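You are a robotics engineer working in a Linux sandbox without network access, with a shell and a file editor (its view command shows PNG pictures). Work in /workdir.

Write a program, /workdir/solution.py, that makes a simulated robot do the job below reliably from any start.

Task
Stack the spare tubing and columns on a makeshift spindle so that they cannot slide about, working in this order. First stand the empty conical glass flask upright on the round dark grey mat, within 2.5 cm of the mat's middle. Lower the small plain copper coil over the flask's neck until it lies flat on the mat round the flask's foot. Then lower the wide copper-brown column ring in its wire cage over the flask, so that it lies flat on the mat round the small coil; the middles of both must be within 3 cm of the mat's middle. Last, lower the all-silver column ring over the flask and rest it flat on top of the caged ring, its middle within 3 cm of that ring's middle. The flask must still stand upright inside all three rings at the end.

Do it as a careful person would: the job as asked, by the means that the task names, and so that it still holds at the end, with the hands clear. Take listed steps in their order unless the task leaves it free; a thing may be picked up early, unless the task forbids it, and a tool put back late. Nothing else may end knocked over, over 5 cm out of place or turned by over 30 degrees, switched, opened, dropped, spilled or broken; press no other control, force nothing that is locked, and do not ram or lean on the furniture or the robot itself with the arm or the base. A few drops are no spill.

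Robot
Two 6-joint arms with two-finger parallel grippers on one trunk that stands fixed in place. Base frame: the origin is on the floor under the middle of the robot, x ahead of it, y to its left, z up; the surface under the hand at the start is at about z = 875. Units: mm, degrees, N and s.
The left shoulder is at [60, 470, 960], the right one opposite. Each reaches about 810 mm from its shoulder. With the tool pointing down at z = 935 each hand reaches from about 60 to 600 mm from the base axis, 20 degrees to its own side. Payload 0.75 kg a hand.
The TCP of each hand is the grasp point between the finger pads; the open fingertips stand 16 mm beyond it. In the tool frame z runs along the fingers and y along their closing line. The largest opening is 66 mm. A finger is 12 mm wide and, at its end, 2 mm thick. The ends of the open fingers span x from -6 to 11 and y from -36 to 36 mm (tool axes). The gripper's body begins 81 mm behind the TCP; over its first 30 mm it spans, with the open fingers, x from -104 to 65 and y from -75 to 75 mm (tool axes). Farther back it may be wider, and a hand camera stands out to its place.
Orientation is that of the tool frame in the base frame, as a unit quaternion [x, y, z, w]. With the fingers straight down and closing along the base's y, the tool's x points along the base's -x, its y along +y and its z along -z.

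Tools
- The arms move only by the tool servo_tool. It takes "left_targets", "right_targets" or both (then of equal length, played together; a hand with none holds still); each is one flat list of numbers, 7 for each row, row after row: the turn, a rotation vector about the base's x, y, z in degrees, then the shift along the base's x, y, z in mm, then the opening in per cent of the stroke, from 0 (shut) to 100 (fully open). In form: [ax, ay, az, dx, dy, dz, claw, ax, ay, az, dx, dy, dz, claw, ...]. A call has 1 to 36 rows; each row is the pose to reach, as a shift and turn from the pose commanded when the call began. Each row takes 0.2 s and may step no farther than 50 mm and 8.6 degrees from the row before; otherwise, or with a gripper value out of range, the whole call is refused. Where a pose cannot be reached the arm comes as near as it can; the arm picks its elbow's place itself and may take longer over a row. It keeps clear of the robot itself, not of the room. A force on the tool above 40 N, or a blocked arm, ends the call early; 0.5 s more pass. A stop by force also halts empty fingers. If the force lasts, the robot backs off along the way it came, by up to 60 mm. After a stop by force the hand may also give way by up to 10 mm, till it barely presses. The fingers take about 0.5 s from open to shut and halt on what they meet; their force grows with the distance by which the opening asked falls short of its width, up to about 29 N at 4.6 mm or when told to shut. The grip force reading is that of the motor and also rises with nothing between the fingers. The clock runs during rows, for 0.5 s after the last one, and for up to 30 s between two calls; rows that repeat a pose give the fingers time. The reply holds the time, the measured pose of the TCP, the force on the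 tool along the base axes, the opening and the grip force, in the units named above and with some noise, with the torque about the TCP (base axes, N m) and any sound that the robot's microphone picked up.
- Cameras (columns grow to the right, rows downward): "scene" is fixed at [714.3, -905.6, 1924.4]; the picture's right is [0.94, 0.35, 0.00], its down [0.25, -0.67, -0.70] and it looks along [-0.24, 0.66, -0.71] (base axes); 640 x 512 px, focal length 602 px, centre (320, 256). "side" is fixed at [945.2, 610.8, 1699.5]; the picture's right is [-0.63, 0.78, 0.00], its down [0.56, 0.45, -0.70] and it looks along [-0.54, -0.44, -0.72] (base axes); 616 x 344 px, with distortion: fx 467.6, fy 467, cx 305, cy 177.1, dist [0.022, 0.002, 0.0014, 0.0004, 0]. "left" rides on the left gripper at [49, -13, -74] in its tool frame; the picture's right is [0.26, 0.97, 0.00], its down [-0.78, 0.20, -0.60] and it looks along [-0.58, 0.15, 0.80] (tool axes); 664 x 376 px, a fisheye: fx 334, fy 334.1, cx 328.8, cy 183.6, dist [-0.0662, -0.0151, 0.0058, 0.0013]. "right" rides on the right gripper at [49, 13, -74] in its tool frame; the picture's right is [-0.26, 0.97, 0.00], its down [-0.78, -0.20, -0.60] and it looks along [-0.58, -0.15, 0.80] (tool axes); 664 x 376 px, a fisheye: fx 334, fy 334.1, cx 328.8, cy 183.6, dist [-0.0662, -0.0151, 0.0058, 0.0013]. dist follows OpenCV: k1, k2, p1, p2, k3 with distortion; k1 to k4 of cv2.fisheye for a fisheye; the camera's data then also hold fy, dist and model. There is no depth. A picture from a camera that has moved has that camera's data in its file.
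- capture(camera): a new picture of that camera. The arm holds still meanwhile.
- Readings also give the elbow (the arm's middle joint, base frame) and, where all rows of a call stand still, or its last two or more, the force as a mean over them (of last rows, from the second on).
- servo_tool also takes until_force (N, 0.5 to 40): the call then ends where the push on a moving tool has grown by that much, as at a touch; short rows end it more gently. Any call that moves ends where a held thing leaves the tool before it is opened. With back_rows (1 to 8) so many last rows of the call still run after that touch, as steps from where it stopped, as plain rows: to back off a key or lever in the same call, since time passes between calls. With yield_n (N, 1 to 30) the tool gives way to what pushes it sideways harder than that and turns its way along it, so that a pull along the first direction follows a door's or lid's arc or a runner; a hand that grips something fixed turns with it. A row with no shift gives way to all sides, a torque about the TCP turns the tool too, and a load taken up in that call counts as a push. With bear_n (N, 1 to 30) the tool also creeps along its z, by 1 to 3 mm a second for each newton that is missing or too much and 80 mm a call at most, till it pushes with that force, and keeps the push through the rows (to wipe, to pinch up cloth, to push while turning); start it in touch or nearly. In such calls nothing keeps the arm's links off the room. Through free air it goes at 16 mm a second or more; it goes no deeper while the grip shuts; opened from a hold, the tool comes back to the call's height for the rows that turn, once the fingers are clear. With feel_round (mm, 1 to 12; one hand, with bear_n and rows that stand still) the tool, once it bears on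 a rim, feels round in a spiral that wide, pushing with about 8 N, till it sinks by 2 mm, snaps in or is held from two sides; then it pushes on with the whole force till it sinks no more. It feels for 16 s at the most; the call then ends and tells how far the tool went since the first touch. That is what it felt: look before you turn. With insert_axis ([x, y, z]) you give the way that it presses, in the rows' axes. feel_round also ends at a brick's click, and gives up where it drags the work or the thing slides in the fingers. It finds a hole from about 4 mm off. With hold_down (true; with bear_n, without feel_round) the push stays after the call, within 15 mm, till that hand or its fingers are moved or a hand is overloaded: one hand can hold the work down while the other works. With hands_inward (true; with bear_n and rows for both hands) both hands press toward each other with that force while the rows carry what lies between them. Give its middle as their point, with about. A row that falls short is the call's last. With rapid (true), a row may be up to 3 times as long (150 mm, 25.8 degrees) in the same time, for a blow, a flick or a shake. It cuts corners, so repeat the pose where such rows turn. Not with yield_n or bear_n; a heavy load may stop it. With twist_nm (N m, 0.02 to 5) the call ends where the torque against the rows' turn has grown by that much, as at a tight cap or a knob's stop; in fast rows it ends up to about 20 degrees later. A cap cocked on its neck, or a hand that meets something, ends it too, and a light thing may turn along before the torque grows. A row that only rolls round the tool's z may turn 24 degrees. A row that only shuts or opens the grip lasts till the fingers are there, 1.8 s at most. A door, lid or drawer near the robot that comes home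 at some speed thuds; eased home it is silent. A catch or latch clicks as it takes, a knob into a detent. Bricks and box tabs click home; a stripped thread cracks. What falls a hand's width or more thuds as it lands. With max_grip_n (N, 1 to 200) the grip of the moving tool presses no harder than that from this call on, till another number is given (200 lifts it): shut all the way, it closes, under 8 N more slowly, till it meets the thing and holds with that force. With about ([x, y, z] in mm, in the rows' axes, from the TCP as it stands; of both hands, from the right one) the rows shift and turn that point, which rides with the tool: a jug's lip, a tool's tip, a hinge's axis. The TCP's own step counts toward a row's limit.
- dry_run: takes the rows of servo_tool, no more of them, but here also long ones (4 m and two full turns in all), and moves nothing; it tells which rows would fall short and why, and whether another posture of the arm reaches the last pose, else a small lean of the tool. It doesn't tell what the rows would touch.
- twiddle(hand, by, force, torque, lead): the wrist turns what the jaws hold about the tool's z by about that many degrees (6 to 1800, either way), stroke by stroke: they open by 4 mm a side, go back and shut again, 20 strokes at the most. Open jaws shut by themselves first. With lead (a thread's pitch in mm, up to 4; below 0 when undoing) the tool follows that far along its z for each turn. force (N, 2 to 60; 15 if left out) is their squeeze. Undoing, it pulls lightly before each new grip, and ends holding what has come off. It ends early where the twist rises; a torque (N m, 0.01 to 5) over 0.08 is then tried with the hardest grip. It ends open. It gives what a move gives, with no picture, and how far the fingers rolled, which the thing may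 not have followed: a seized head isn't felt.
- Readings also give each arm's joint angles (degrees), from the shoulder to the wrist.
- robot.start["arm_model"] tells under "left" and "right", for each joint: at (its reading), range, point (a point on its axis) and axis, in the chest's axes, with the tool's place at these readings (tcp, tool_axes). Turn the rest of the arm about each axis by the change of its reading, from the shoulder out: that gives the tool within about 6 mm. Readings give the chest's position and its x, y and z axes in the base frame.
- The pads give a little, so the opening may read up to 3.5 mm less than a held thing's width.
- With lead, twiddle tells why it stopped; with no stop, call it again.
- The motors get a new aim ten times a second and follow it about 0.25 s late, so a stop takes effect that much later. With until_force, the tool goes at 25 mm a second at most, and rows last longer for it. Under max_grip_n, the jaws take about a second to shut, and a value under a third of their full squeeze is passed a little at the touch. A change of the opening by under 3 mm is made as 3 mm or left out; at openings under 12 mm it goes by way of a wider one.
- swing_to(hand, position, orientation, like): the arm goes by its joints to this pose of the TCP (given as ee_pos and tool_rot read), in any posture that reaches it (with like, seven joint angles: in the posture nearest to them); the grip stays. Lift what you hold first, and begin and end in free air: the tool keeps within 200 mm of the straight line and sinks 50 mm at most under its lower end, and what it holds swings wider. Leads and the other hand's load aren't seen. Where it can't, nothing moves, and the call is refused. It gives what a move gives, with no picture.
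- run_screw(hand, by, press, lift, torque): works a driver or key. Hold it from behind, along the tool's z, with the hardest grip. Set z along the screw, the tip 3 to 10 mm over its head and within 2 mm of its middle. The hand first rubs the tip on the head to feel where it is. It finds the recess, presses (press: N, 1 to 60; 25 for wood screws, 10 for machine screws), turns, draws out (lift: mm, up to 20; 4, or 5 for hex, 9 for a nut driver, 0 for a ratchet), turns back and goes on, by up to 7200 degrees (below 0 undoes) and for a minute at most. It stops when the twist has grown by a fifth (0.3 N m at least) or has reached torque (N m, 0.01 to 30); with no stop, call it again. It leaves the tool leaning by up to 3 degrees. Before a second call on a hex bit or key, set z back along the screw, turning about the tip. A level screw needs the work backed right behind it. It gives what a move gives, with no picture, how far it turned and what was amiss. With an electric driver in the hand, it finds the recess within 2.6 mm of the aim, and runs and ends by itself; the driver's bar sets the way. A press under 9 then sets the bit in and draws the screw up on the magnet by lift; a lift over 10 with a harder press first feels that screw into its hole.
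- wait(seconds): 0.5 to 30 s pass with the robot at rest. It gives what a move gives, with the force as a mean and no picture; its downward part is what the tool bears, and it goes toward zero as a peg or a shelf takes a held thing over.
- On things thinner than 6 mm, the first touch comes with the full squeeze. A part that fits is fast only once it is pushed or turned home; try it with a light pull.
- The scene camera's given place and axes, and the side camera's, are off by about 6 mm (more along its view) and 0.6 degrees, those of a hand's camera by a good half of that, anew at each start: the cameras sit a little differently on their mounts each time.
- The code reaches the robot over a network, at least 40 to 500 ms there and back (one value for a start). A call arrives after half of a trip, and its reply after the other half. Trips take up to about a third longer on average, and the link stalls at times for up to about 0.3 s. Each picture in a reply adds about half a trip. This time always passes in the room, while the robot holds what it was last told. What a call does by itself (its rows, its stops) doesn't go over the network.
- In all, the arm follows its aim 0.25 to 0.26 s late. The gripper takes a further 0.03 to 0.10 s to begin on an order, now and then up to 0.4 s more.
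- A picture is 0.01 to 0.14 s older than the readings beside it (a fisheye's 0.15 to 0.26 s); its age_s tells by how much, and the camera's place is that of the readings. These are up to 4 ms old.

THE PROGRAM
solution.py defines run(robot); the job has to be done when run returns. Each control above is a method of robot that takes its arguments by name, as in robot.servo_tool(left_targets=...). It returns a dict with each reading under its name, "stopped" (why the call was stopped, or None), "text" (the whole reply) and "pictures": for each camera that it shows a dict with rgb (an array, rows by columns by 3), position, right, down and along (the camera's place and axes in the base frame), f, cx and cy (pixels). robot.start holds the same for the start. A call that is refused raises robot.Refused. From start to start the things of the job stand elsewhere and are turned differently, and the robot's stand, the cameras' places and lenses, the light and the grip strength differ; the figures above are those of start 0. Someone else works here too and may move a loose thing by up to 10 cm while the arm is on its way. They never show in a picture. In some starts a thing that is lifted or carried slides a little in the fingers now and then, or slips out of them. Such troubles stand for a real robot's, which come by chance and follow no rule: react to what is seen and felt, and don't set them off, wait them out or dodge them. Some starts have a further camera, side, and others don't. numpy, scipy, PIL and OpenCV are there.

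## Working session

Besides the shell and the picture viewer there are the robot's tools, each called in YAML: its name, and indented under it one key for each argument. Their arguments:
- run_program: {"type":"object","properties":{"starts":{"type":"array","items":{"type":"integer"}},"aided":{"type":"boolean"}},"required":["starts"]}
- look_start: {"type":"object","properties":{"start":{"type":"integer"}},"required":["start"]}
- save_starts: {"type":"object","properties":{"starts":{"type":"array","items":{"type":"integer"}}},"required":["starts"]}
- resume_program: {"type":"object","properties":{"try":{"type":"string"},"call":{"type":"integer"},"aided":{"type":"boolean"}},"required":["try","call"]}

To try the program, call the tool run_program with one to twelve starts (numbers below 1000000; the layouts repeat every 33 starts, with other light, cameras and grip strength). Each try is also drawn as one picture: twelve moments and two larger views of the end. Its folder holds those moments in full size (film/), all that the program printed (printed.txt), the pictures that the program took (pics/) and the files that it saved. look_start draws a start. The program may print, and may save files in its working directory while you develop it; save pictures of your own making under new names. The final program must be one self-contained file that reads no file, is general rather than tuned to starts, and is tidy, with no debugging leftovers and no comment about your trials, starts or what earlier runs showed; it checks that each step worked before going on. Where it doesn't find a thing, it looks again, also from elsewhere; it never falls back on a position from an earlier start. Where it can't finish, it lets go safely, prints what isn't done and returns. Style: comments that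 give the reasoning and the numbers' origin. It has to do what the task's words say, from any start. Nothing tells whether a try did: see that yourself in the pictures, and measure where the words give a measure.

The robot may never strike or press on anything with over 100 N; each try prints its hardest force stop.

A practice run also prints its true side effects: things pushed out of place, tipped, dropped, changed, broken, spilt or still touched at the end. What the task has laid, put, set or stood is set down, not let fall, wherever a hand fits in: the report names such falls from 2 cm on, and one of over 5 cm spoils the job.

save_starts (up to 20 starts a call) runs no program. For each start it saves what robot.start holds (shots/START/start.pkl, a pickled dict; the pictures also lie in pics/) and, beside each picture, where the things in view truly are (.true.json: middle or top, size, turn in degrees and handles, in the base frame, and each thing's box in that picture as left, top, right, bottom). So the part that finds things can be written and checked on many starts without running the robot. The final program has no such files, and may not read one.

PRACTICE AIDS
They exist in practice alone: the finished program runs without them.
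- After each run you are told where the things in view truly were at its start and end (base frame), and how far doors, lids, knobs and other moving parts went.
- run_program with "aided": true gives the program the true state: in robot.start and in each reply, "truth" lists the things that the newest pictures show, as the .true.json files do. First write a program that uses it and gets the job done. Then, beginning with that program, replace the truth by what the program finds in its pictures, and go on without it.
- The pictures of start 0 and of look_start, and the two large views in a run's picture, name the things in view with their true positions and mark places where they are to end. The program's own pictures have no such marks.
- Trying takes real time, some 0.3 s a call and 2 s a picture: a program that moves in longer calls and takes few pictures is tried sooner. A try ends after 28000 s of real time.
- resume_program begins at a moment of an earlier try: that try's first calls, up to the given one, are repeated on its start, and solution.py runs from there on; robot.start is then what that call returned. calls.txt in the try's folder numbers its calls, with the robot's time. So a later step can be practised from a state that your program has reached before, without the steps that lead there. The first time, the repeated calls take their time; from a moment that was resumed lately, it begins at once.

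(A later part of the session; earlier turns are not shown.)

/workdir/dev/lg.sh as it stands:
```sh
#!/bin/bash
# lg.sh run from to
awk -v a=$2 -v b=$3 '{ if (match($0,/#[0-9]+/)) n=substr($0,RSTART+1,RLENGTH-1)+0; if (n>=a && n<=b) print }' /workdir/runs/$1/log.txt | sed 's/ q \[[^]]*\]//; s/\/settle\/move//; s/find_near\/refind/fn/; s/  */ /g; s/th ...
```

run_program:
  starts: [3,1,6,8,12]
  aided: true

```text
start 3: the program ran to its end; ended at 434 s after 287 calls; force stops 0; side effects: none; picture: runs/016_start3/film.png
truly, at the start (base frame, mm): conical flask middle [469.0, 241.0, 928.0], turned 159.0 degrees; mouse mat middle [424.0, -54.0, 876.0], turned 10.0 degrees; tubing coil middle [325.0, 191.0, 883.0], turned -70.0 degrees; capillary column middle [452.0, 480.0, 892.0], turned 85.0 degrees; packed column middle [445.0, -302.0, 892.0], turned -2.0 degrees; crimp cap middle [580.0, -80.0, 958.0], turned -90.0 degrees; autosampler vial middle [568.0, 25.0, 896.0], turned -90.0 degrees; crimp cap middle [580.0, -120.0, 958.0], turned -90.0 degrees; headspace vial middle [580.0, -80.0, 918.0], turned -90.0 degrees; autosampler vial middle [568.0, 91.0, 896.0], turned -90.0 degrees; crimp cap middle [580.0, -160.0, 958.0], turned -90.0 degrees; headspace vial middle [580.0, -120.0, 918.0], turned -90.0 degrees; autosampler vial middle [568.0, 135.0, 896.0], turned -90.0 degrees; headspace vial middle [580.0, -160.0, 918.0], turned -90.0 degrees; vial rack middle [590.0, 80.0, 885.0], turned -90.0 degrees; autosampler vial middle [612.0, 25.0, 896.0], turned -90.0 degrees
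truly, at the end (base frame, mm): conical flask middle [405.0, -62.0, 931.0], turned 91.0 degrees; mouse mat middle [413.0, -62.0, 876.0], turned 11.0 degrees; tubing coil middle [403.0, -59.0, 886.0], turned -154.0 degrees; capillary column middle [400.0, -61.0, 895.0], turned -19.0 degrees; packed column middle [402.0, -59.0, 929.0], turned 16.0 degrees; crimping ram middle [630.0, -360.0, 1028.0], slid to -0.0 (shut 0.0, open 45.0); crimping press lever middle [633.0, -405.0, 1242.0], turned to -0.0 degrees (shut 0.0, open 65.0); centrifuge tube middle [594.0, 362.0, 938.0], turned -90.0 degrees; vortex mixer speed dial middle [595.0, 558.0, 911.0], turned to 0.0 degrees (shut 0.0, open 240.0); sample reader scan key middle [593.0, -618.0, 898.0], slid to -0.0 (shut 0.0, open 2.0); marker pen middle [555.0, 660.0, 884.0], turned -86.0 degrees; centrifuge tube middle [646.0, 362.0, 938.0], turned -90.0 degrees; centrifuge tube middle [594.0, 258.0, 938.0], turned -90.0 degrees; bench cloth middle [377.0, -782.0, 876.0], its own corners [[266.0, -668.0, 876.0], [261.0, -885.0, 877.0], [481.0, -892.0, 876.0], [486.0, -674.0, 877.0]], 100% lying open; sample prep upper drawer middle [440.0, 510.0, 734.0], slid to 0.0 (shut 0.0, open 360.0); tube rack middle [620.0, 310.0, 905.0], turned -90.0 degrees
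truly, parts that move: crimping ram slides from 0 (shut) to 45 (open) mm: -0 at the start, -0 to -0 on the way, -0 at the end; crimping press lever turns from 0 (shut) to 65 (open) degrees: -0 at the start, -0 to -0 on the way, -0 at the end; vortex mixer speed dial turns from 0 (shut) to 240 (open) degrees: 0 at the start, 0 to 0 on the way, 0 at the end; sample prep upper drawer slides from 0 (shut) to 360 (open) mm: 0 at the start, 0 to 0 on the way, 0 at the end; block heater power switch turns from 0 (shut) to 20 (open) degrees: -0 at the start, -0 to -0 on the way, -0 at the end; sample reader scan key slides from 0 (shut) to 2 (open) mm: -0 at the start, -0 to -0 on the way, -0 at the end; vortex mixer cup slides from 0 (shut) to 3 (open) mm: -0 at the start, -0 to -0 on the way, -0 at the end; sample prep lower drawer slides from 0 (shut) to 360 (open) mm: 0 at the start, 0 to 0 on the way, 0 at the end
Setback: the flask is said to be wrong
The stack stands.

start 1: the program ran to its end; ended at 193 s after 105 calls; force stops 0; side effects: none; picture: runs/016_start1/film.png
truly, at the start (base frame, mm): conical flask middle [473.0, 232.0, 928.0], turned 56.0 degrees; mouse mat middle [390.0, 0.0, 876.0], turned -90.0 degrees; tubing coil middle [330.0, 180.0, 883.0], turned 74.0 degrees; capillary column middle [447.0, 455.0, 892.0], turned -90.0 degrees; packed column middle [399.0, -282.0, 892.0], turned -58.0 degrees; centrifuge tube middle [594.0, 362.0, 938.0], turned -90.0 degrees; crimp cap middle [580.0, -80.0, 958.0], turned -90.0 degrees; centrifuge tube middle [594.0, 258.0, 938.0], turned -90.0 degrees; autosampler vial middle [568.0, 25.0, 896.0], turned -90.0 degrees; crimp cap middle [580.0, -120.0, 958.0], turned -90.0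 degrees; headspace vial middle [580.0, -80.0, 918.0], turned -90.0 degrees; autosampler vial middle [568.0, 91.0, 896.0], turned -90.0 degrees; crimp cap middle [580.0, -160.0, 958.0], turned -90.0 degrees; headspace vial middle [580.0, -120.0, 918.0], turned -90.0 degrees; centrifuge tube middle [646.0, 362.0, 938.0], turned -90.0 degrees; autosampler vial middle [568.0, 135.0, 896.0], turned -90.0 degrees
truly, at the end (base frame, mm): conical flask middle [392.0, 3.0, 931.0], turned 5.0 degrees; mouse mat middle [390.0, 0.0, 876.0], turned -90.0 degrees; tubing coil middle [393.0, 5.0, 886.0], turned 28.0 degrees; capillary column middle [392.0, 8.0, 895.0], turned 173.0 degrees; packed column middle [393.0, 9.0, 929.0], turned 10.0 degrees; crimping ram middle [630.0, -360.0, 1028.0], slid to -0.0 (shut 0.0, open 45.0); centrifuge tube middle [594.0, 362.0, 938.0], turned -90.0 degrees; crimping press lever middle [633.0, -405.0, 1242.0], turned to -0.0 degrees (shut 0.0, open 65.0); vortex mixer speed dial middle [595.0, 558.0, 911.0], turned to 0.0 degrees (shut 0.0, open 240.0); sample reader scan key middle [593.0, -618.0, 898.0], slid to -0.0 (shut 0.0, open 2.0); marker pen middle [555.0, 660.0, 884.0], turned -86.0 degrees; centrifuge tube middle [646.0, 362.0, 938.0], turned -90.0 degrees; centrifuge tube middle [594.0, 258.0, 938.0], turned -90.0 degrees; bench cloth middle [377.0, -782.0, 876.0], its own corners [[266.0, -668.0, 876.0], [261.0, -885.0, 877.0], [481.0, -892.0, 876.0], [486.0, -674.0, 877.0]], 100% lying open; tube rack middle [620.0, 310.0, 905.0], turned -90.0 degrees; block heater power switch middle [574.0, 720.0, 919.0], turned to -0.0 degrees (shut 0.0, open 20.0)
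truly, parts that move: crimping ram slides from 0 (shut) to 45 (open) mm: -0 at the start, -0 to -0 on the way, -0 at the end; crimping press lever turns from 0 (shut) to 65 (open) degrees: -0 at the start, -0 to -0 on the way, -0 at the end; sample reader scan key slides from 0 (shut) to 2 (open) mm: -0 at the start, -0 to -0 on the way, -0 at the end; vortex mixer speed dial turns from 0 (shut) to 240 (open) degrees: 0 at the start, 0 to 0 on the way, 0 at the end; sample prep upper drawer slides from 0 (shut) to 360 (open) mm: 0 at the start, 0 to 0 on the way, 0 at the end; vortex mixer cup slides from 0 (shut) to 3 (open) mm: -0 at the start, -0 to -0 on the way, -0 at the end; block heater power switch turns from 0 (shut) to 20 (open) degrees: -0 at the start, -0 to -0 on the way, -0 at the end; sample prep lower drawer slides from 0 (shut) to 360 (open) mm: 0 at the start, 0 to 0 on the way, 0 at the end
The stack stands.

start 6: the program ran to its end; ended at 207 s after 96 calls; force stops 0; side effects: flask tipped; picture: runs/016_start6/film.png
truly, at the start (base frame, mm): conical flask middle [478.0, 221.0, 928.0], turned 111.0 degrees; mouse mat middle [404.0, -15.0, 876.0], turned -80.0 degrees; tubing coil middle [346.0, 197.0, 883.0], turned 48.0 degrees; capillary column middle [419.0, 396.0, 892.0], turned 21.0 degrees; packed column middle [367.0, -404.0, 892.0], turned -4.0 degrees; centrifuge tube middle [594.0, 312.0, 938.0], turned -90.0 degrees; centrifuge tube middle [594.0, 208.0, 938.0], turned -90.0 degrees; autosampler vial middle [568.0, -25.0, 896.0], turned -90.0 degrees; crimp cap middle [580.0, -130.0, 958.0], turned -90.0 degrees; autosampler vial middle [568.0, 41.0, 896.0], turned -90.0 degrees; autosampler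 vial middle [568.0, 85.0, 896.0], turned -90.0 degrees; crimp cap middle [580.0, -170.0, 958.0], turned -90.0 degrees; headspace vial middle [580.0, -130.0, 918.0], turned -90.0 degrees; vial rack middle [590.0, 30.0, 885.0], turned -90.0 degrees; headspace vial middle [580.0, -170.0, 918.0], turned -90.0 degrees; tube rack middle [620.0, 260.0, 905.0], turned -90.0 degrees
truly, at the end (base frame, mm): conical flask middle [535.0, 201.0, 929.0], turned 94.0 degrees; mouse mat middle [404.0, -15.0, 876.0], turned -80.0 degrees; tubing coil middle [346.0, 197.0, 883.0], turned 48.0 degrees; capillary column middle [419.0, 396.0, 892.0], turned 21.0 degrees; packed column middle [367.0, -404.0, 892.0], turned -4.0 degrees; crimping ram middle [630.0, -410.0, 1028.0], slid to -0.0 (shut 0.0, open 45.0); vortex mixer speed dial middle [595.0, 508.0, 911.0], turned to 0.0 degrees (shut 0.0, open 240.0); crimping press lever middle [633.0, -455.0, 1242.0], turned to -0.0 degrees (shut 0.0, open 65.0); marker pen middle [555.0, 610.0, 884.0], turned -86.0 degrees; centrifuge tube middle [594.0, 312.0, 938.0], turned -90.0 degrees; block heater power switch middle [574.0, 670.0, 919.0], turned to -0.0 degrees (shut 0.0, open 20.0); crimp cap middle [580.0, -210.0, 958.0], turned -90.0 degrees; sample reader scan key middle [593.0, -668.0, 898.0], slid to -0.0 (shut 0.0, open 2.0); block heater heat dial middle [564.0, 718.0, 917.0], turned to 0.0 degrees (shut 0.0, open 270.0); centrifuge tube middle [646.0, 312.0, 938.0], turned -90.0 degrees; vortex mixer cup middle [700.0, 480.0, 973.0], slid to -0.0 (shut 0.0, open 3.0)
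truly, parts that move: crimping ram slides from 0 (shut) to 45 (open) mm: -0 at the start, -0 to -0 on the way, -0 at the end; crimping press lever turns from 0 (shut) to 65 (open) degrees: -0 at the start, -0 to -0 on the way, -0 at the end; sample prep upper drawer slides from 0 (shut) to 360 (open) mm: 0 at the start, 0 to 0 on the way, 0 at the end; vortex mixer cup slides from 0 (shut) to 3 (open) mm: -0 at the start, -0 to -0 on the way, -0 at the end; vortex mixer speed dial turns from 0 (shut) to 240 (open) degrees: 0 at the start, 0 to 0 on the way, 0 at the end; block heater power switch turns from 0 (shut) to 20 (open) degrees: -0 at the start, -0 to -0 on the way, -0 at the end; block heater heat dial turns from 0 (shut) to 270 (open) degrees: 0 at the start, 0 to 0 on the way, 0 at the end; sample reader scan key slides from 0 (shut) to 2 (open) mm: -0 at the start, -0 to -0 on the way, -0 at the end
Setback: the left arm was stopped: stopped in row 5 (left hand): the held thing left the tool; the commanded pose is now the measured one
Setback: the flask is not under the hand
Setback: the flask is nowhere to be seen
Setback: the flask is nowhere to be seen
Setback: the flask is nowhere to be seen
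Setback: the flask is nowhere to be seen
Not done, or not seen to be right: flask, copper coil, caged ring, silver ring

start 8: the program ran to its end; ended at 176 s after 108 calls; force stops 0; side effects: none; picture: runs/016_start8/film.png
truly, at the start (base frame, mm): conical flask middle [558.0, 200.0, 928.0], turned 151.0 degrees; mouse mat middle [413.0, -63.0, 876.0], turned 0.0 degrees; tubing coil middle [421.0, 111.0, 883.0], turned -96.0 degrees; capillary column middle [447.0, 421.0, 892.0], turned -160.0 degrees; packed column middle [508.0, -397.0, 892.0], turned -29.0 degrees; centrifuge tube middle [644.0, 312.0, 938.0], turned -90.0 degrees; centrifuge tube middle [644.0, 208.0, 938.0], turned -90.0 degrees; centrifuge tube middle [696.0, 312.0, 938.0], turned -90.0 degrees; tube rack middle [670.0, 260.0, 905.0], turned -90.0 degrees; vortex mixer speed dial middle [645.0, 508.0, 911.0], turned to 0.0 degrees (shut 0.0, open 240.0); centrifuge tube middle [696.0, 208.0, 938.0], turned -90.0 degrees; crimp cap middle [630.0, -130.0, 958.0], turned -90.0 degrees; autosampler vial middle [618.0, 85.0, 896.0], turned -90.0 degrees; crimp cap middle [630.0, -170.0, 958.0], turned -90.0 degrees; autosampler vial middle [618.0, -25.0, 896.0], turned -90.0 degrees; sample prep upper drawer middle [490.0, 460.0, 734.0], slid to 0.0 (shut 0.0, open 360.0)
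truly, at the end (base frame, mm): conical flask middle [410.0, -64.0, 931.0], turned 116.0 degrees; mouse mat middle [413.0, -63.0, 876.0], turned 0.0 degrees; tubing coil middle [406.0, -58.0, 886.0], turned -90.0 degrees; capillary column middle [404.0, -60.0, 895.0], turned 107.0 degrees; packed column middle [407.0, -59.0, 929.0], turned 36.0 degrees; crimping ram middle [680.0, -410.0, 1028.0], slid to -0.0 (shut 0.0, open 45.0); crimping press lever middle [683.0, -455.0, 1242.0], turned to -0.0 degrees (shut 0.0, open 65.0); vortex mixer speed dial middle [645.0, 508.0, 911.0], turned to 0.0 degrees (shut 0.0, open 240.0); marker pen middle [605.0, 610.0, 884.0], turned -86.0 degrees; centrifuge tube middle [644.0, 312.0, 938.0], turned -90.0 degrees; block heater heat dial middle [614.0, 718.0, 917.0], turned to 0.0 degrees (shut 0.0, open 270.0); crimp cap middle [630.0, -210.0, 958.0], turned -90.0 degrees; sample reader scan key middle [643.0, -668.0, 898.0], slid to -0.0 (shut 0.0, open 2.0); vial upper drawer middle [490.0, -315.0, 734.0], slid to 0.0 (shut 0.0, open 360.0); centrifuge tube middle [696.0, 312.0, 938.0], turned -90.0 degrees; bench cloth middle [427.0, -832.0, 876.0], its own corners [[316.0, -718.0, 876.0], [311.0, -935.0, 877.0], [531.0, -942.0, 876.0], [536.0, -724.0, 877.0]], 100% lying open
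truly, parts that move: vortex mixer speed dial turns from 0 (shut) to 240 (open) degrees: 0 at the start, 0 to 0 on the way, 0 at the end; sample prep upper drawer slides from 0 (shut) to 360 (open) mm: 0 at the start, 0 to 0 on the way, 0 at the end; crimping ram slides from 0 (shut) to 45 (open) mm: -0 at the start, -0 to -0 on the way, -0 at the end; crimping press lever turns from 0 (shut) to 65 (open) degrees: -0 at the start, -0 to -0 on the way, -0 at the end; vortex mixer cup slides from 0 (shut) to 3 (open) mm: -0 at the start, -0 to -0 on the way, -0 at the end; block heater power switch turns from 0 (shut) to 20 (open) degrees: -0 at the start, -0 to -0 on the way, -0 at the end; block heater heat dial turns from 0 (shut) to 270 (open) degrees: 0 at the start, 0 to 0 on the way, 0 at the end; sample reader scan key slides from 0 (shut) to 2 (open) mm: -0 at the start, -0 to -0 on the way, -0 at the end
The stack stands.

start 12: the program ran to its end; ended at 184 s after 111 calls; force stops 0; side effects: none; picture: runs/016_start12/film.png
truly, at the start (base frame, mm): conical flask middle [557.0, 267.0, 928.0], turned -14.0 degrees; mouse mat middle [428.0, -6.0, 876.0], turned -85.0 degrees; tubing coil middle [415.0, 201.0, 883.0], turned 161.0 degrees; capillary column middle [415.0, 475.0, 892.0], turned -179.0 degrees; packed column middle [434.0, -329.0, 892.0], turned 94.0 degrees; crimp cap middle [630.0, -80.0, 958.0], turned -90.0 degrees; crimp cap middle [630.0, -120.0, 958.0], turned -90.0 degrees; autosampler vial middle [618.0, 25.0, 896.0], turned -90.0 degrees; headspace vial middle [630.0, -80.0, 918.0], turned -90.0 degrees; crimp cap middle [630.0, -160.0, 958.0], turned -90.0 degrees; headspace vial middle [630.0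, -120.0, 918.0], turned -90.0 degrees; autosampler vial middle [618.0, 91.0, 896.0], turned -90.0 degrees; centrifuge tube middle [644.0, 258.0, 938.0], turned -90.0 degrees; centrifuge tube middle [644.0, 362.0, 938.0], turned -90.0 degrees; headspace vial middle [630.0, -160.0, 918.0], turned -90.0 degrees; autosampler vial middle [618.0, 135.0, 896.0], turned -90.0 degrees
truly, at the end (base frame, mm): conical flask middle [428.0, -10.0, 931.0], turned -61.0 degrees; mouse mat middle [428.0, -7.0, 876.0], turned -85.0 degrees; tubing coil middle [423.0, -8.0, 886.0], turned 136.0 degrees; capillary column middle [422.0, -7.0, 895.0], turned 70.0 degrees; packed column middle [424.0, -6.0, 929.0], turned 169.0 degrees; crimping ram middle [680.0, -360.0, 1028.0], slid to -0.0 (shut 0.0, open 45.0); centrifuge tube middle [644.0, 362.0, 938.0], turned -90.0 degrees; crimping press lever middle [683.0, -405.0, 1242.0], turned to -0.0 degrees (shut 0.0, open 65.0); vortex mixer speed dial middle [645.0, 558.0, 911.0], turned to 0.0 degrees (shut 0.0, open 240.0); bench cloth middle [427.0, -782.0, 876.0], its own corners [[316.0, -668.0, 876.0], [311.0, -885.0, 877.0], [531.0, -892.0, 876.0], [536.0, -674.0, 877.0]], 100% lying open; marker pen middle [605.0, 660.0, 884.0], turned -86.0 degrees; sample reader scan key middle [643.0, -618.0, 898.0], slid to -0.0 (shut 0.0, open 2.0); centrifuge tube middle [644.0, 258.0, 938.0], turned -90.0 degrees; centrifuge tube middle [696.0, 362.0, 938.0], turned -90.0 degrees; tube rack middle [670.0, 310.0, 905.0], turned -90.0 degrees
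truly, parts that move: crimping ram slides from 0 (shut) to 45 (open) mm: -0 at the start, -0 to -0 on the way, -0 at the end; crimping press lever turns from 0 (shut) to 65 (open) degrees: -0 at the start, -0 to -0 on the way, -0 at the end; vortex mixer speed dial turns from 0 (shut) to 240 (open) degrees: 0 at the start, 0 to 0 on the way, 0 at the end; sample prep upper drawer slides from 0 (shut) to 360 (open) mm: 0 at the start, 0 to 0 on the way, 0 at the end; block heater power switch turns from 0 (shut) to 20 (open) degrees: -0 at the start, -0 to -0 on the way, -0 at the end; sample reader scan key slides from 0 (shut) to 2 (open) mm: -0 at the start, -0 to -0 on the way, -0 at the end; sample prep lower drawer slides from 0 (shut) to 360 (open) mm: 0 at the start, 0 to 0 on the way, 0 at the end; vial upper drawer slides from 0 (shut) to 360 (open) mm: 0 at the start, 0 to 0 on the way, 0 at the end
The stack stands.
```

```bash
cd /workdir; ls; ls runs | tail -30; python dev/rs.py 016; dev/lg.sh 016_start6 1 60 220
```

```text
dev
pics
runs
shots
solution.py
start0
012_start20
012_start21
012_start22
012_start23
012_start24
013_start18
013_start19
013_start24
013_start25
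013_start26
013_start27
013_start28
013_start29
013_start30
013_start31
013_start32
014_start0
014_start18
014_start19
014_start24
014_start3
014_start7
015_start18
015_start19
015_start3
016_start1
016_start12
016_start3
016_start6
016_start8
== 016_start1 ['#105', '192s']
   ** moved cage [447.0, 455.0, 892.0] -> [446.0, 449.0, 892.0] tilt 0 at call 59
   end: flask 4 coil 6 cage 8 silver 1 z [931, 886, 895, 929] tilt [0, 0, 0, 0]
   low: 64:ack/check_hold:cage 0.27/0.45; 104:ct/first_fault:cage 0.27/0.96; 104:ct/first_fault:silver 0.21/0.87; 104:ct/first_fault:mat 0.54/0.24
== 016_start3 ['#287', '434s']
   ** moved flask [469.0, 241.0, 928.0] -> [482.0, 314.0, 928.0] tilt 0 at call 5
   ** moved coil [325.0, 191.0, 883.0] -> [318.0, 191.0, 884.0] tilt 1 at call 38
   ** moved silver [445.0, -302.0, 892.0] -> [438.0, -301.0, 894.0] tilt 1 at call 92
   !! stack/inspect the flask is said to be wrong
   ** moved silver [420.0, -54.0, 929.0] -> [422.0, -60.0, 929.0] tilt 0 at call 119
   ** moved cage [417.0, -55.0, 895.0] -> [411.0, -56.0, 895.0] tilt 0 at call 138
   ** moved flask [418.0, -57.0, 931.0] -> [413.0, -65.0, 931.0] tilt 0 at call 165
   ** moved mat [421.0, -55.0, 876.0] -> [415.0, -62.0, 876.0] tilt 0 at call 165
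   ** moved cage [425.0, -486.0, 892.0] -> [417.0, -478.0, 893.0] tilt 0 at call 243
   ** moved silver [415.0, -266.0, 892.0] -> [409.0, -266.0, 894.0] tilt 1 at call 269
   end: flask 8 coil 10 cage 13 silver 3 z [931, 886, 895, 929] tilt [0, 0, 0, 0]
   low: 6:tch/pick/sight:flask 0.18/0.84; 6:tch/pick/sight:flask 0.15/0.46; 109:ct/first_fault:silver 0.26/0.83; 109:ct/first_fault:mat 0.15/0.38; 111:ct/first_fault:cage 0.28/0.94; 111:ct/first_fault:silver 0.24/0.86; 111:ct/first_fault:mat 0.06/0.48; 114:tch/pick/sight:silver 0.26/0.56; 114:tch/pick/sight:silver 0.27/0.56; 114:tch/pick/sight:silver 0.27/0.56; 114:tch/pick/sight:silver 0.10/0.57; 114:tch/pick/sight:silver 0.28/0.56; 123:nch/check_hold:silver 0.23/0.54; 123:nch/check_hold:silver 0.27/0.51
== 016_start6 ['#96', '207s']
   !! stack/travel the left arm was stopped: stopped in row 5 (left hand): the held thing left the tool; the commanded pose is now the measured one
   !! fetch/pick/sight/miss the flask is not under the hand
   !!  the flask is nowhere to be seen
   !!  the flask is nowhere to be seen
   !!  the flask is nowhere to be seen
   !!  the flask is nowhere to be seen
   end: flask 253 coil 220 cage 411 silver 802 z [929, 883, 892, 892] tilt [57, 0, 0, 0]
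   low: 18:tch/pick/sight:flask 0.12/1.00; 18:tch/pick/sight:flask 0.12/1.00; 18:tch/pick/sight:flask 0.12/1.00; 18:tch/pick/sight:flask 0.06/0.50; 18:tch/pick/sight:flask 0.13/1.00; 24:sweep:flask 0.11/1.00; 24:sweep:flask 0.22/1.00; 24:sweep:flask 0.11/1.00; 24:sweep:flask 0.10/1.00; 26:sweep:flask 0.03/1.00; 26:sweep:flask 0.06/0.81; 26:sweep:flask 0.22/0.28; 26:sweep:flask 0.05/0.91; 28:sweep:flask 0.07/0.91
== 016_start8 ['#108', '176s']
   ** moved silver [508.0, -397.0, 892.0] -> [504.0, -389.0, 895.0] tilt 2 at call 90
   end: flask 3 coil 9 cage 9 silver 3 z [931, 886, 895, 929] tilt [0, 0, 0, 0]
   low: 107:ct/first_fault:silver 0.19/0.83; 107:ct/first_fault:mat 0.13/0.33
== 016_start12 ['#111', '184s']
   ** moved coil [415.0, 201.0, 883.0] -> [406.0, 206.0, 883.0] tilt 0 at call 37
   ** moved cage [415.0, 475.0, 892.0] -> [415.0, 405.0, 892.0] tilt 0 at call 58
   end: flask 3 coil 5 cage 6 silver 2 z [931, 886, 895, 929] tilt [0, 0, 0, 0]
   low: 59:tch/pick/sight:cage 0.02/0.65; 59:tch/pick/sight:cage 0.05/0.40; 59:tch/pick/sight:cage 0.02/0.58; 110:ct/first_fault:mat 0.05/0.17
#1 4s survey/park/move r n15 [ 318.2 -471.8 1107.4] F [ 0.1 1.6 -8.8] w 66.1 0.1 flask:478,221,875,t0 
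#2 6s survey/park/move l n11 [ 319.9 469.2 1102.2] F [11.5 -0.8 6.2] w 66.1 0.0 flask:478,221,875,t0 
survey {'mat': ([408.0, -3.0], 0.47), 'flask': ([478.0, 230.0], 0.49), 'coil': ([350.0, 212.0], 0.46), 'cage': ([420.0, 402.0], 0.37), 'silver': ([365.0, -398.0], 0.43)}
#5 28s fetch/pick/move l n18 [ 474.2 229.2 1027.2] F [ 2.1 -1.4 6.4] w 58.1 0.1 flask:478,221,875,t0 
 fit#6 fetch/pick/sight/fn flask [485.2 220. 877.6] d[ 7.4 -9.9 2.6] tilt [-2.3 -1.9] m 0.40 s 1.00 true-off [ 7.2 -1. 2.6] t0
#7 29s fetch/pick l n2 [ 477.8 225.4 1008.3] F [ 3.4 -4.8 5.5] w 58.1 0.1 flask:478,221,875,t0 
 fit#8 fetch/pick/sight/fn flask [479.8 225.5 876. ] d[-0.6 -0.5 0.5] tilt [-0.2 0.2] m 0.42 s 1.00 true-off [1.8 4.5 1. ] t0
#9 31s fetch/pick l n5 [477.7 225.6 965.5] F [ 1.7 -3.5 5.6] w 58.1 0.1 flask:478,221,875,t0 
 fit#10 fetch/pick/sight/fn flask [480.5 225.9 875.8] d[0.1 0. 0.2] tilt [ 0. -0.1] m 0.49 s 1.00 true-off [2.5 4.9 0.8] t0
#11 32s fetch/pick/grip l n3 [477.8 225.1 964.6] F [-2.3 2.2 2.5] w 25.1 32.6 flask:477,222,875,t1 
#12 34s fetch/pick/move l n3 [476.4 222.8 976.7] F [-0.9 0.1 -8.6] w 25.1 32.8 flask:476,220,887,t1 
 fit#13 fetch/pick/check_hold flask [479. 223.6 888.3] d[0. 0.4 1.5] tilt [-1.1 -0.8] m 0.49 s 0.59 true-off [3. 3.6 0.3] t1
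#14 36s stack/travel l n17 [ 471. 212.6 1017.2] F [-10.5 12.6 -3.5] w 0.0 25.8 stopped in row 5 (left hand): the held thing left the tool;  flask:535,201,864,t57 
!! stack/travel the left arm was stopped: stopped in row 5 (left hand): the held thing left the tool; 
#15 37s take_stock r n0 [ 317.7 -472.4 1111.5] F [-1.9 1. -3.8] w 66.1 0.1 flask:535,201,864,t57 
#16 38s fetch/pick/rise/move l n2 [ 473.3 211.5 1032.5] F [-2.8 3.4 -8.4] w 0.0 25.3 flask:535,201,864,t57 
#17 40s fetch/pick/move l n4 [ 471.1 214.1 1033.2] F [ 10.9 -12.8 2. ] w 58.1 0.0 flask:535,201,864,t57 
 fit#18 fetch/pick/sight/fn flask [483.2 233.8 875. ] d[ 9.6 20. -0. ] tilt [3.2 1.5] m 0.12 s 1.00 true-off [-51.8 32.8 -1. ] t57
 fit#18 fetch/pick/sight/fn flask [481.7 213.2 864.1] d[ -4.4 -16.1 -10.9] tilt [0.8 1.5] m 0.12 s 1.00 true-off [-53.3 12.2 -11.9] t57
 fit#18 fetch/pick/sight/fn flask [483.2 234.3 874.9] d[-29.9 23. -0.1] tilt [3.4 1.7] m 0.12 s 1.00 true-off [-51.8 33.3 -1.1] t57
 fit#18 fetch/pick/sight/fn flask [370.7 184.2 880.4] d[ 1.6 -15.1 5.4] tilt [-3.6 0.1] m 0.06 s 0.50 true-off [-164.3 -16.8 4.4] t57
 fit#18 fetch/pick/sight flask [484.5 233.4 868.8] d[ 1.3 -0.4 -6.2] tilt [12.2 -0.2] m 0.13 s 1.00 true-off [-50.5 32.4 -7.2] t57
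!! fetch/pick/sight/miss the flask is not under the hand
#19 43s take_stock r n0 [ 317.8 -472.5 1111.5] F [-0.1 -0.1 1.1] w 66.1 0.0 flask:535,201,864,t57 
#20 48s survey/park/move l n21 [ 320.7 469.4 1107.4] F [11.5 -1.6 7.8] w 58.1 0.0 flask:535,201,864,t57 
survey {'mat': ([408.0, -3.0], 0.47), 'flask': ([474.0, 214.0], 0.0), 'coil': ([350.0, 212.0], 0.45), 'cage': ([420.0, 402.0], 0.35), 'silver': ([365.0, -398.0], 0.43)}
#23 61s sweep/look_down/move l n22 [ 471.1 213.2 1106.2] F [ 0.9 -3.1 6.6] w 66.1 0.0 flask:535,201,864,t57 
 fit#24 sweep/fn flask [476.9 217.3 889.9] d[ 3.3 3.5 14.9] tilt [2.7 3.4] m 0.11 s 1.00 true-off [-58.1 16.3 13.9] t57
 fit#24 sweep/fn flask [673.1 91.8 868.2] d[11. 1.5 -6.8] tilt [ 2.4 -2.6] m 0.22 s 1.00 true-off [ 138.1 -109.2 -7.8] t57
 fit#24 sweep/fn flask [477. 217.1 888.6] d[-32. -5.2 13.6] tilt [2.6 3.4] m 0.11 s 1.00 true-off [-58. 16.1 12.6] t57
 fit#24 sweep/fn flask [589.2 224.7 880.7] d[53.2 14.4 5.7] tilt [ 1.6 -9.1] m 0.10 s 1.00 true-off [54.2 23.7 4.7] t57
#25 64s sweep/look_down/move l n7 [ 397.4 89.8 1112. ] F [-7.4 15.5 -7.5] w 66.1 0.1 flask:535,201,864,t57 
 fit#26 sweep/fn flask [376.1 126.8 876. ] d[-23.9 36.8 1. ] tilt [-0.1 -0.1] m 0.03 s 1.00 true-off [-158.9 -74.2 -0. ] t57
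 fit#26 sweep/fn flask [558.6 254.8 885.2] d[21.1 0.3 10.2] tilt [-0.6 -4.5] m 0.06 s 0.81 true-off [23.6 53.8 9.2] t57
 fit#26 sweep/fn flask [494.3 199.1 867.2] d[ 1.8 -1.4 -7.8] tilt [-2.5 1.1] m 0.22 s 0.28 true-off [-40.7 -1.9 -8.8] t57
 fit#26 sweep/fn flask [289.9 57.6 876.2] d[ 1.4 -1.9 1.2] tilt [-1.5 -0.8] m 0.05 s 0.91 true-off [-245.1 -143.4 0.2] t57
#27 67s sweep/look_down/move l n9 [ 399.4 290.1 1122.7] F [ 8.4 -10.3 4.5] w 66.1 0.0 flask:535,201,864,t57 
 fit#28 sweep/fn flask [423.2 346. 876.1] d[23.2 56. 1.1] tilt [11.5 -4.6] m 0.07 s 0.91 true-off [-111.8 145. 0.1] t57
 fit#28 sweep/fn flask [586. 233.3 877.2] d[ 9.5 21.8 2.2] tilt [ 0.3 -1.3] m 0.08 s 1.00 true-off [51. 32.3 1.2] t57
 fit#28 sweep/fn flask [561.1 199.7 859.3] d[ 8.6 -5.8 -15.7] tilt [0.1 2.5] m 0.08 s 1.00 true-off [ 26.1 -1.3 -16.7] t57
 fit#28 sweep/fn flask [477. 404.6 881.1] d[-0.5 10.1 6.1] tilt [ 3. -1.8] m 0.10 s 0.71 true-off [-58. 203.6 5.1] t57
#29 70s sweep/look_down/move l n9 [ 394.8 487.8 1115.6] F [ 9.2 -5.8 7.3] w 66.1 0.1 flask:535,201,864,t57 
 fit#30 sweep/fn flask [465.4 446.5 886.4] d[ 65.4 -43.5 11.4] tilt [-5.3 -9.2] m 0.08 s 1.00 true-off [-69.6 245.5 10.4] t57
 fit#30 sweep/fn flask [366.4 382.5 877.2] d[-18.1 7. 2.2] tilt [-2. -0.7] m 0.09 s 1.00 true-off [-168.6 181.5 1.2] t57
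 fit#30 sweep/fn flask [361.8 368.3 835.3] d[-67.7 10.8 -39.7] tilt [ 7.6 12. ] m 0.11 s 1.00 true-off [-173.2 167.3 -40.7] t57
 fit#30 sweep/fn flask [366.6 382.5 878.7] d[ 0.1 -2. 3.7] tilt [-2.3 -0.8] m 0.09 s 1.00 true-off [-168.4 181.5 2.7] t57
#31 75s sweep/look_down/make_way/park/move l n16 [ 320.3 472. 1099.8] F [11.7 -1.7 8.6] w 66.1 0.1 flask:535,201,864,t57 
#32 80s sweep/look_down/move r n24 [ 399.7 -90.7 1098.9] F [-2.3 -4.5 0.6] w 66.1 0.0 flask:535,201,864,t57 
 fit#33 sweep/fn flask [ 345.3 -110.8 874.1] d[-54.7 -20.8 -0.9] tilt [-3.3 3.8] m 0.04 s 1.00 true-off [-189.7 -311.8 -1.9] t57
 fit#33 sweep/fn flask [571. 31.6 870.9] d[ 3.5 5.1 -4.1] tilt [-2.1 -2.5] m 0.08 s 1.00 true-off [ 36. -169.4 -5.1] t57
 fit#33 sweep/fn flask [296.7 -95.1 872.2] d[-0.8 -7.6 -2.8] tilt [-0.9 -1.3] m 0.05 s 1.00 true-off [-238.3 -296.1 -3.8] t57
 fit#33 sweep/fn flask [571.5 31. 871. ] d[ 1. 31.5 -4. ] tilt [2.9 0.3] m 0.07 s 0.99 true-off [ 36.5 -170. -5. ] t57
#34 83s sweep/look_down/move r n9 [ 395.7 -286.9 1120.1] F [7.8 8.6 2.2] w 66.1 0.0 flask:535,201,864,t57 
 fit#35 sweep/fn flask [ 378.6 -298.6 878.2] d[-21.4 -8.6 3.2] tilt [3.7 0. ] m 0.06 s 1.00 true-off [-156.4 -499.6 2.2] t57
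 fit#35 sweep/fn flask [ 567.5 -215.2 878.4] d[-3. 3.3 3.4] tilt [ 1.7 -0.6] m 0.08 s 1.00 true-off [ 32.5 -416.2 2.4] t57
 fit#35 sweep/fn flask [ 555.3 -139.2 893.7] d[-12.2 31.3 18.7] tilt [ 8.5 -1.4] m 0.10 s 0.81 true-off [ 20.3 -340.2 17.7] t57
 fit#35 sweep/fn flask [ 582.6 -185.5 856.4] d[ 12.1 -45. -18.6] tilt [-5.6 0.5] m 0.06 s 1.00 true-off [ 47.6 -386.5 -19.6] t57
#36 87s sweep/look_down/move r n10 [ 398.9 -488.2 1116.6] F [7.3 4.4 5.1] w 66.1 0.0 flask:535,201,864,t57 
 fit#37 sweep/fn flask [ 421.8 -447.7 879.4] d[21.8 42.3 4.4] tilt [ 4.4 -1.2] m 0.07 s 1.00 true-off [-113.2 -648.7 3.4] t57
 fit#37 sweep/fn flask [ 332.6 -438.7 877. ] d[ 2.1 -2.2 2. ] tilt [0.9 0.3] m 0.07 s 1.00 true-off [-202.4 -639.7 1. ] t57
 fit#37 sweep/fn flask [ 433.8 -383.5 879.6] d[-1.7 5. 4.6] tilt [3.2 1. ] m 0.08 s 0.90 true-off [-101.2 -584.5 3.6] t57
 fit#37 sweep/fn flask [ 347.5 -361.5 877.6] d[-1. -3. 2.6] tilt [ 4.4 -1.6] m 0.10 s 0.76 true-off [-187.5 -562.5 1.6] t57
!! the flask is nowhere to be seen
#38 89s take_stock r n0 [ 398.8 -488.3 1116.3] F [5.5 3.6 2.8] w 66.1 0.0 flask:535,201,864,t57 
#39 93s survey/park/move r n16 [ 319.4 -471.1 1100.4] F [12.1 1.4 7.8] w 66.1 0.1 flask:535,201,864,t57 
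survey {'mat': ([408.0, -3.0], 0.47), 'flask': ([474.0, 214.0], 0.0), 'coil': ([350.0, 212.0], 0.45), 'cage': ([420.0, 402.0], 0.35), 'silver': ([365.0, -398.0], 0.43)}
#42 99s sweep/look_down/move l n22 [ 471.7 210.8 1107.8] F [ 1.2 -2.2 7.2] w 66.1 0.1 flask:535,201,864,t57 
 fit#43 sweep/fn flask [480.9 231.3 879.9] d[ 7.3 17.5 4.9] tilt [ 0.9 -1.2] m 0.10 s 1.00 true-off [-54.1 30.3 3.9] t57
 fit#43 sweep/fn flask [675.6 87.7 867.6] d[13.6 -2.6 -7.4] tilt [ 1. -2.9] m 0.24 s 1.00 true-off [ 140.6 -113.3 -8.4] t57
 fit#43 sweep/fn flask [481.4 231.9 878.7] d[-27.7 9.6 3.7] tilt [2. 4.2] m 0.12 s 1.00 true-off [-53.6 30.9 2.7] t57
 fit#43 sweep/fn flask [477.1 217.3 891.8] d[-2. 4. 16.8] tilt [3.4 3.6] m 0.12 s 1.00 true-off [-57.9 16.3 15.8] t57
#44 102s sweep/look_down/move l n7 [ 398.1 91.9 1111.1] F [-7.9 15.1 -7.9] w 66.1 0.2 flask:535,201,864,t57 
 fit#45 sweep/fn flask [363.6 121.3 873.1] d[-36.4 31.3 -1.9] tilt [3. 4.3] m 0.02 s 1.00 true-off [-171.4 -79.7 -2.9] t57
 fit#45 sweep/fn flask [538.8 256.5 870.3] d[ 1.3 2. -4.7] tilt [0.4 0.2] m 0.06 s 0.75 true-off [ 3.8 55.5 -5.7] t57
 fit#45 sweep/fn flask [554. 209.5 887.7] d[13.5 9. 12.7] tilt [ 3. -3.7] m 0.10 s 0.79 true-off [19. 8.5 11.7] t57
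 fit#45 sweep/fn flask [601.6 -98.4 892.5] d[ 28.1 -43.9 17.5] tilt [-1.9 -7.6] m 0.09 s 1.00 true-off [ 66.6 -299.4 16.5] t57
#46 105s sweep/look_down/move l n9 [ 396.4 286.5 1120.7] F [ 8. -10.2 3.7] w 66.1 0.1 flask:535,201,864,t57 
 fit#47 sweep/fn flask [427. 318.6 873.9] d[27. 28.6 -1.1] tilt [ 3.6 -4.4] m 0.07 s 1.00 true-off [-108. 117.6 -2.1] t57
 fit#47 sweep/fn flask [464. 389. 847.9] d[ -1.5 -65.5 -27.1] tilt [-9.3 -0.5] m 0.12 s 0.49 true-off [-71. 188. -28.1] t57
 fit#47 sweep/fn flask [533.8 203. 859.7] d[-18.7 -2.5 -15.3] tilt [-1.8 4.8] m 0.08 s 1.00 true-off [ -1.2 2. -16.3] t57
 fit#47 sweep/fn flask [459.2 363. 866.7] d[-18.3 -28.5 -8.3] tilt [-4.6 -0.9] m 0.12 s 0.60 true-off [-75.8 162. -9.3] t57
#48 108s sweep/look_down/move l n10 [ 397.6 490.1 1117.3] F [ 7.4 -4.8 6.5] w 66.1 0.1 flask:535,201,864,t57 
 fit#49 sweep/fn flask [421.6 456.5 883.7] d[ 21.6 -33.5 8.7] tilt [-9.7 -1.7] m 0.08 s 1.00 true-off [-113.4 255.5 7.7] t57
 fit#49 sweep/fn flask [366.5 381.6 877.1] d[-18. 6.1 2.1] tilt [-2.5 -0.2] m 0.09 s 1.00 true-off [-168.5 180.6 1.1] t57
 fit#49 sweep/fn flask [401.2 359.7 860.9] d[-31.3 2.2 -14.1] tilt [-0. 6.9] m 0.09 s 1.00 true-off [-133.8 158.7 -15.1] t57
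 fit#49 sweep/fn flask [367.4 383.4 884.2] d[ 0.9 -1.1 9.2] tilt [-3. -0.5] m 0.09 s 1.00 true-off [-167.6 182.4 8.2] t57
#50 113s sweep/look_down/make_way/park/move l n16 [ 321.2 471.3 1100.5] F [11.6 -1.5 8.2] w 66.1 0.0 flask:535,201,864,t57 
#51 118s sweep/look_down/move r n24 [ 398.3 -90. 1105.7] F [-0.2 -0.6 4.6] w 66.1 0.1 flask:535,201,864,t57 
 fit#52 sweep/fn flask [354.3 -60.8 876. ] d[-45.7 29.2 1. ] tilt [3.4 6.4] m 0.04 s 1.00 true-off [-180.7 -261.8 0. ] t57
 fit#52 sweep/fn flask [568.4 29.6 873.3] d[-2.1 6.1 -1.7] tilt [-1.8 -1.8] m 0.07 s 1.00 true-off [ 33.4 -171.4 -2.7] t57
 fit#52 sweep/fn flask [576.3 34.7 862.5] d[ 5.8 -24.8 -12.5] tilt [-3.1 -0.4] m 0.10 s 1.00 true-off [ 41.3 -166.3 -13.5] t57
 fit#52 sweep/fn flask [571.9 -3.6 874.4] d[ 1.4 -3.1 -0.6] tilt [-0.4 0.8] m 0.07 s 0.78 true-off [ 36.9 -204.6 -1.6] t57
#53 122s sweep/look_down/move r n9 [ 396.4 -288.7 1119.8] F [8.2 9.9 4. ] w 66.1 0.0 flask:535,201,864,t57 
 fit#54 sweep/fn flask [ 404.7 -300.5 874. ] d[ 4.7 -10.5 -1. ] tilt [-1. -0.6] m 0.04 s 1.00 true-off [-130.3 -501.5 -2. ] t57
 fit#54 sweep/fn flask [ 569.3 -210.9 875.3] d[-1.2 7.6 0.3] tilt [ 3.6 -0.1] m 0.10 s 1.00 true-off [ 34.3 -411.9 -0.7] t57
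 fit#54 sweep/fn flask [ 603.2 -182.5 914.2] d[ 35.7 -12. 39.2] tilt [ -1.1 -12.6] m 0.10 s 1.00 true-off [ 68.2 -383.5 38.2] t57
 fit#54 sweep/fn flask [ 611.6 -181. 900.1] d[ 44.1 -34.5 25.1] tilt [-5.6 -8.4] m 0.08 s 1.00 true-off [ 76.6 -382. 24.1] t57
#55 125s sweep/look_down/move r n9 [ 397.4 -488. 1115.3] F [9. 4.1 3.2] w 66.1 0.0 flask:535,201,864,t57 
 fit#56 sweep/fn flask [ 407.2 -458. 874.3] d[ 7.2 32. -0.7] tilt [ 6.2 -0.3] m 0.08 s 1.00 true-off [-127.8 -659. -1.7] t57
 fit#56 sweep/fn flask [ 333.2 -439.3 877.2] d[ 2.7 -2.8 2.2] tilt [2.2 0.3] m 0.06 s 1.00 true-off [-201.8 -640.3 1.2] t57
 fit#56 sweep/fn flask [ 416. -452.5 876.7] d[-7.5 -4. 1.7] tilt [2. 1.9] m 0.07 s 1.00 true-off [-119. -653.5 0.7] t57
 fit#56 sweep/fn flask [ 348. -362.3 880.2] d[ 5.5 14.2 5.2] tilt [ 4.7 -2.4] m 0.09 s 0.76 true-off [-187. -563.3 4.2] t57
!! the flask is nowhere to be seen
#57 127s take_stock r n0 [ 397.1 -488.2 1115.1] F [8.2 3.3 2.5] w 66.1 0.0 flask:535,201,864,t57 
#58 131s survey/park/move r n16 [ 321. -470.6 1102.1] F [11.8 1.3 7.6] w 66.1 0.0 flask:535,201,864,t57 
survey {'mat': ([408.0, -3.0], 0.47), 'flask': ([474.0, 214.0], 0.0), 'coil': ([350.0, 212.0], 0.45), 'cage': ([420.0, 402.0], 0.35), 'silver': ([365.0, -398.0], 0.43)}
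```

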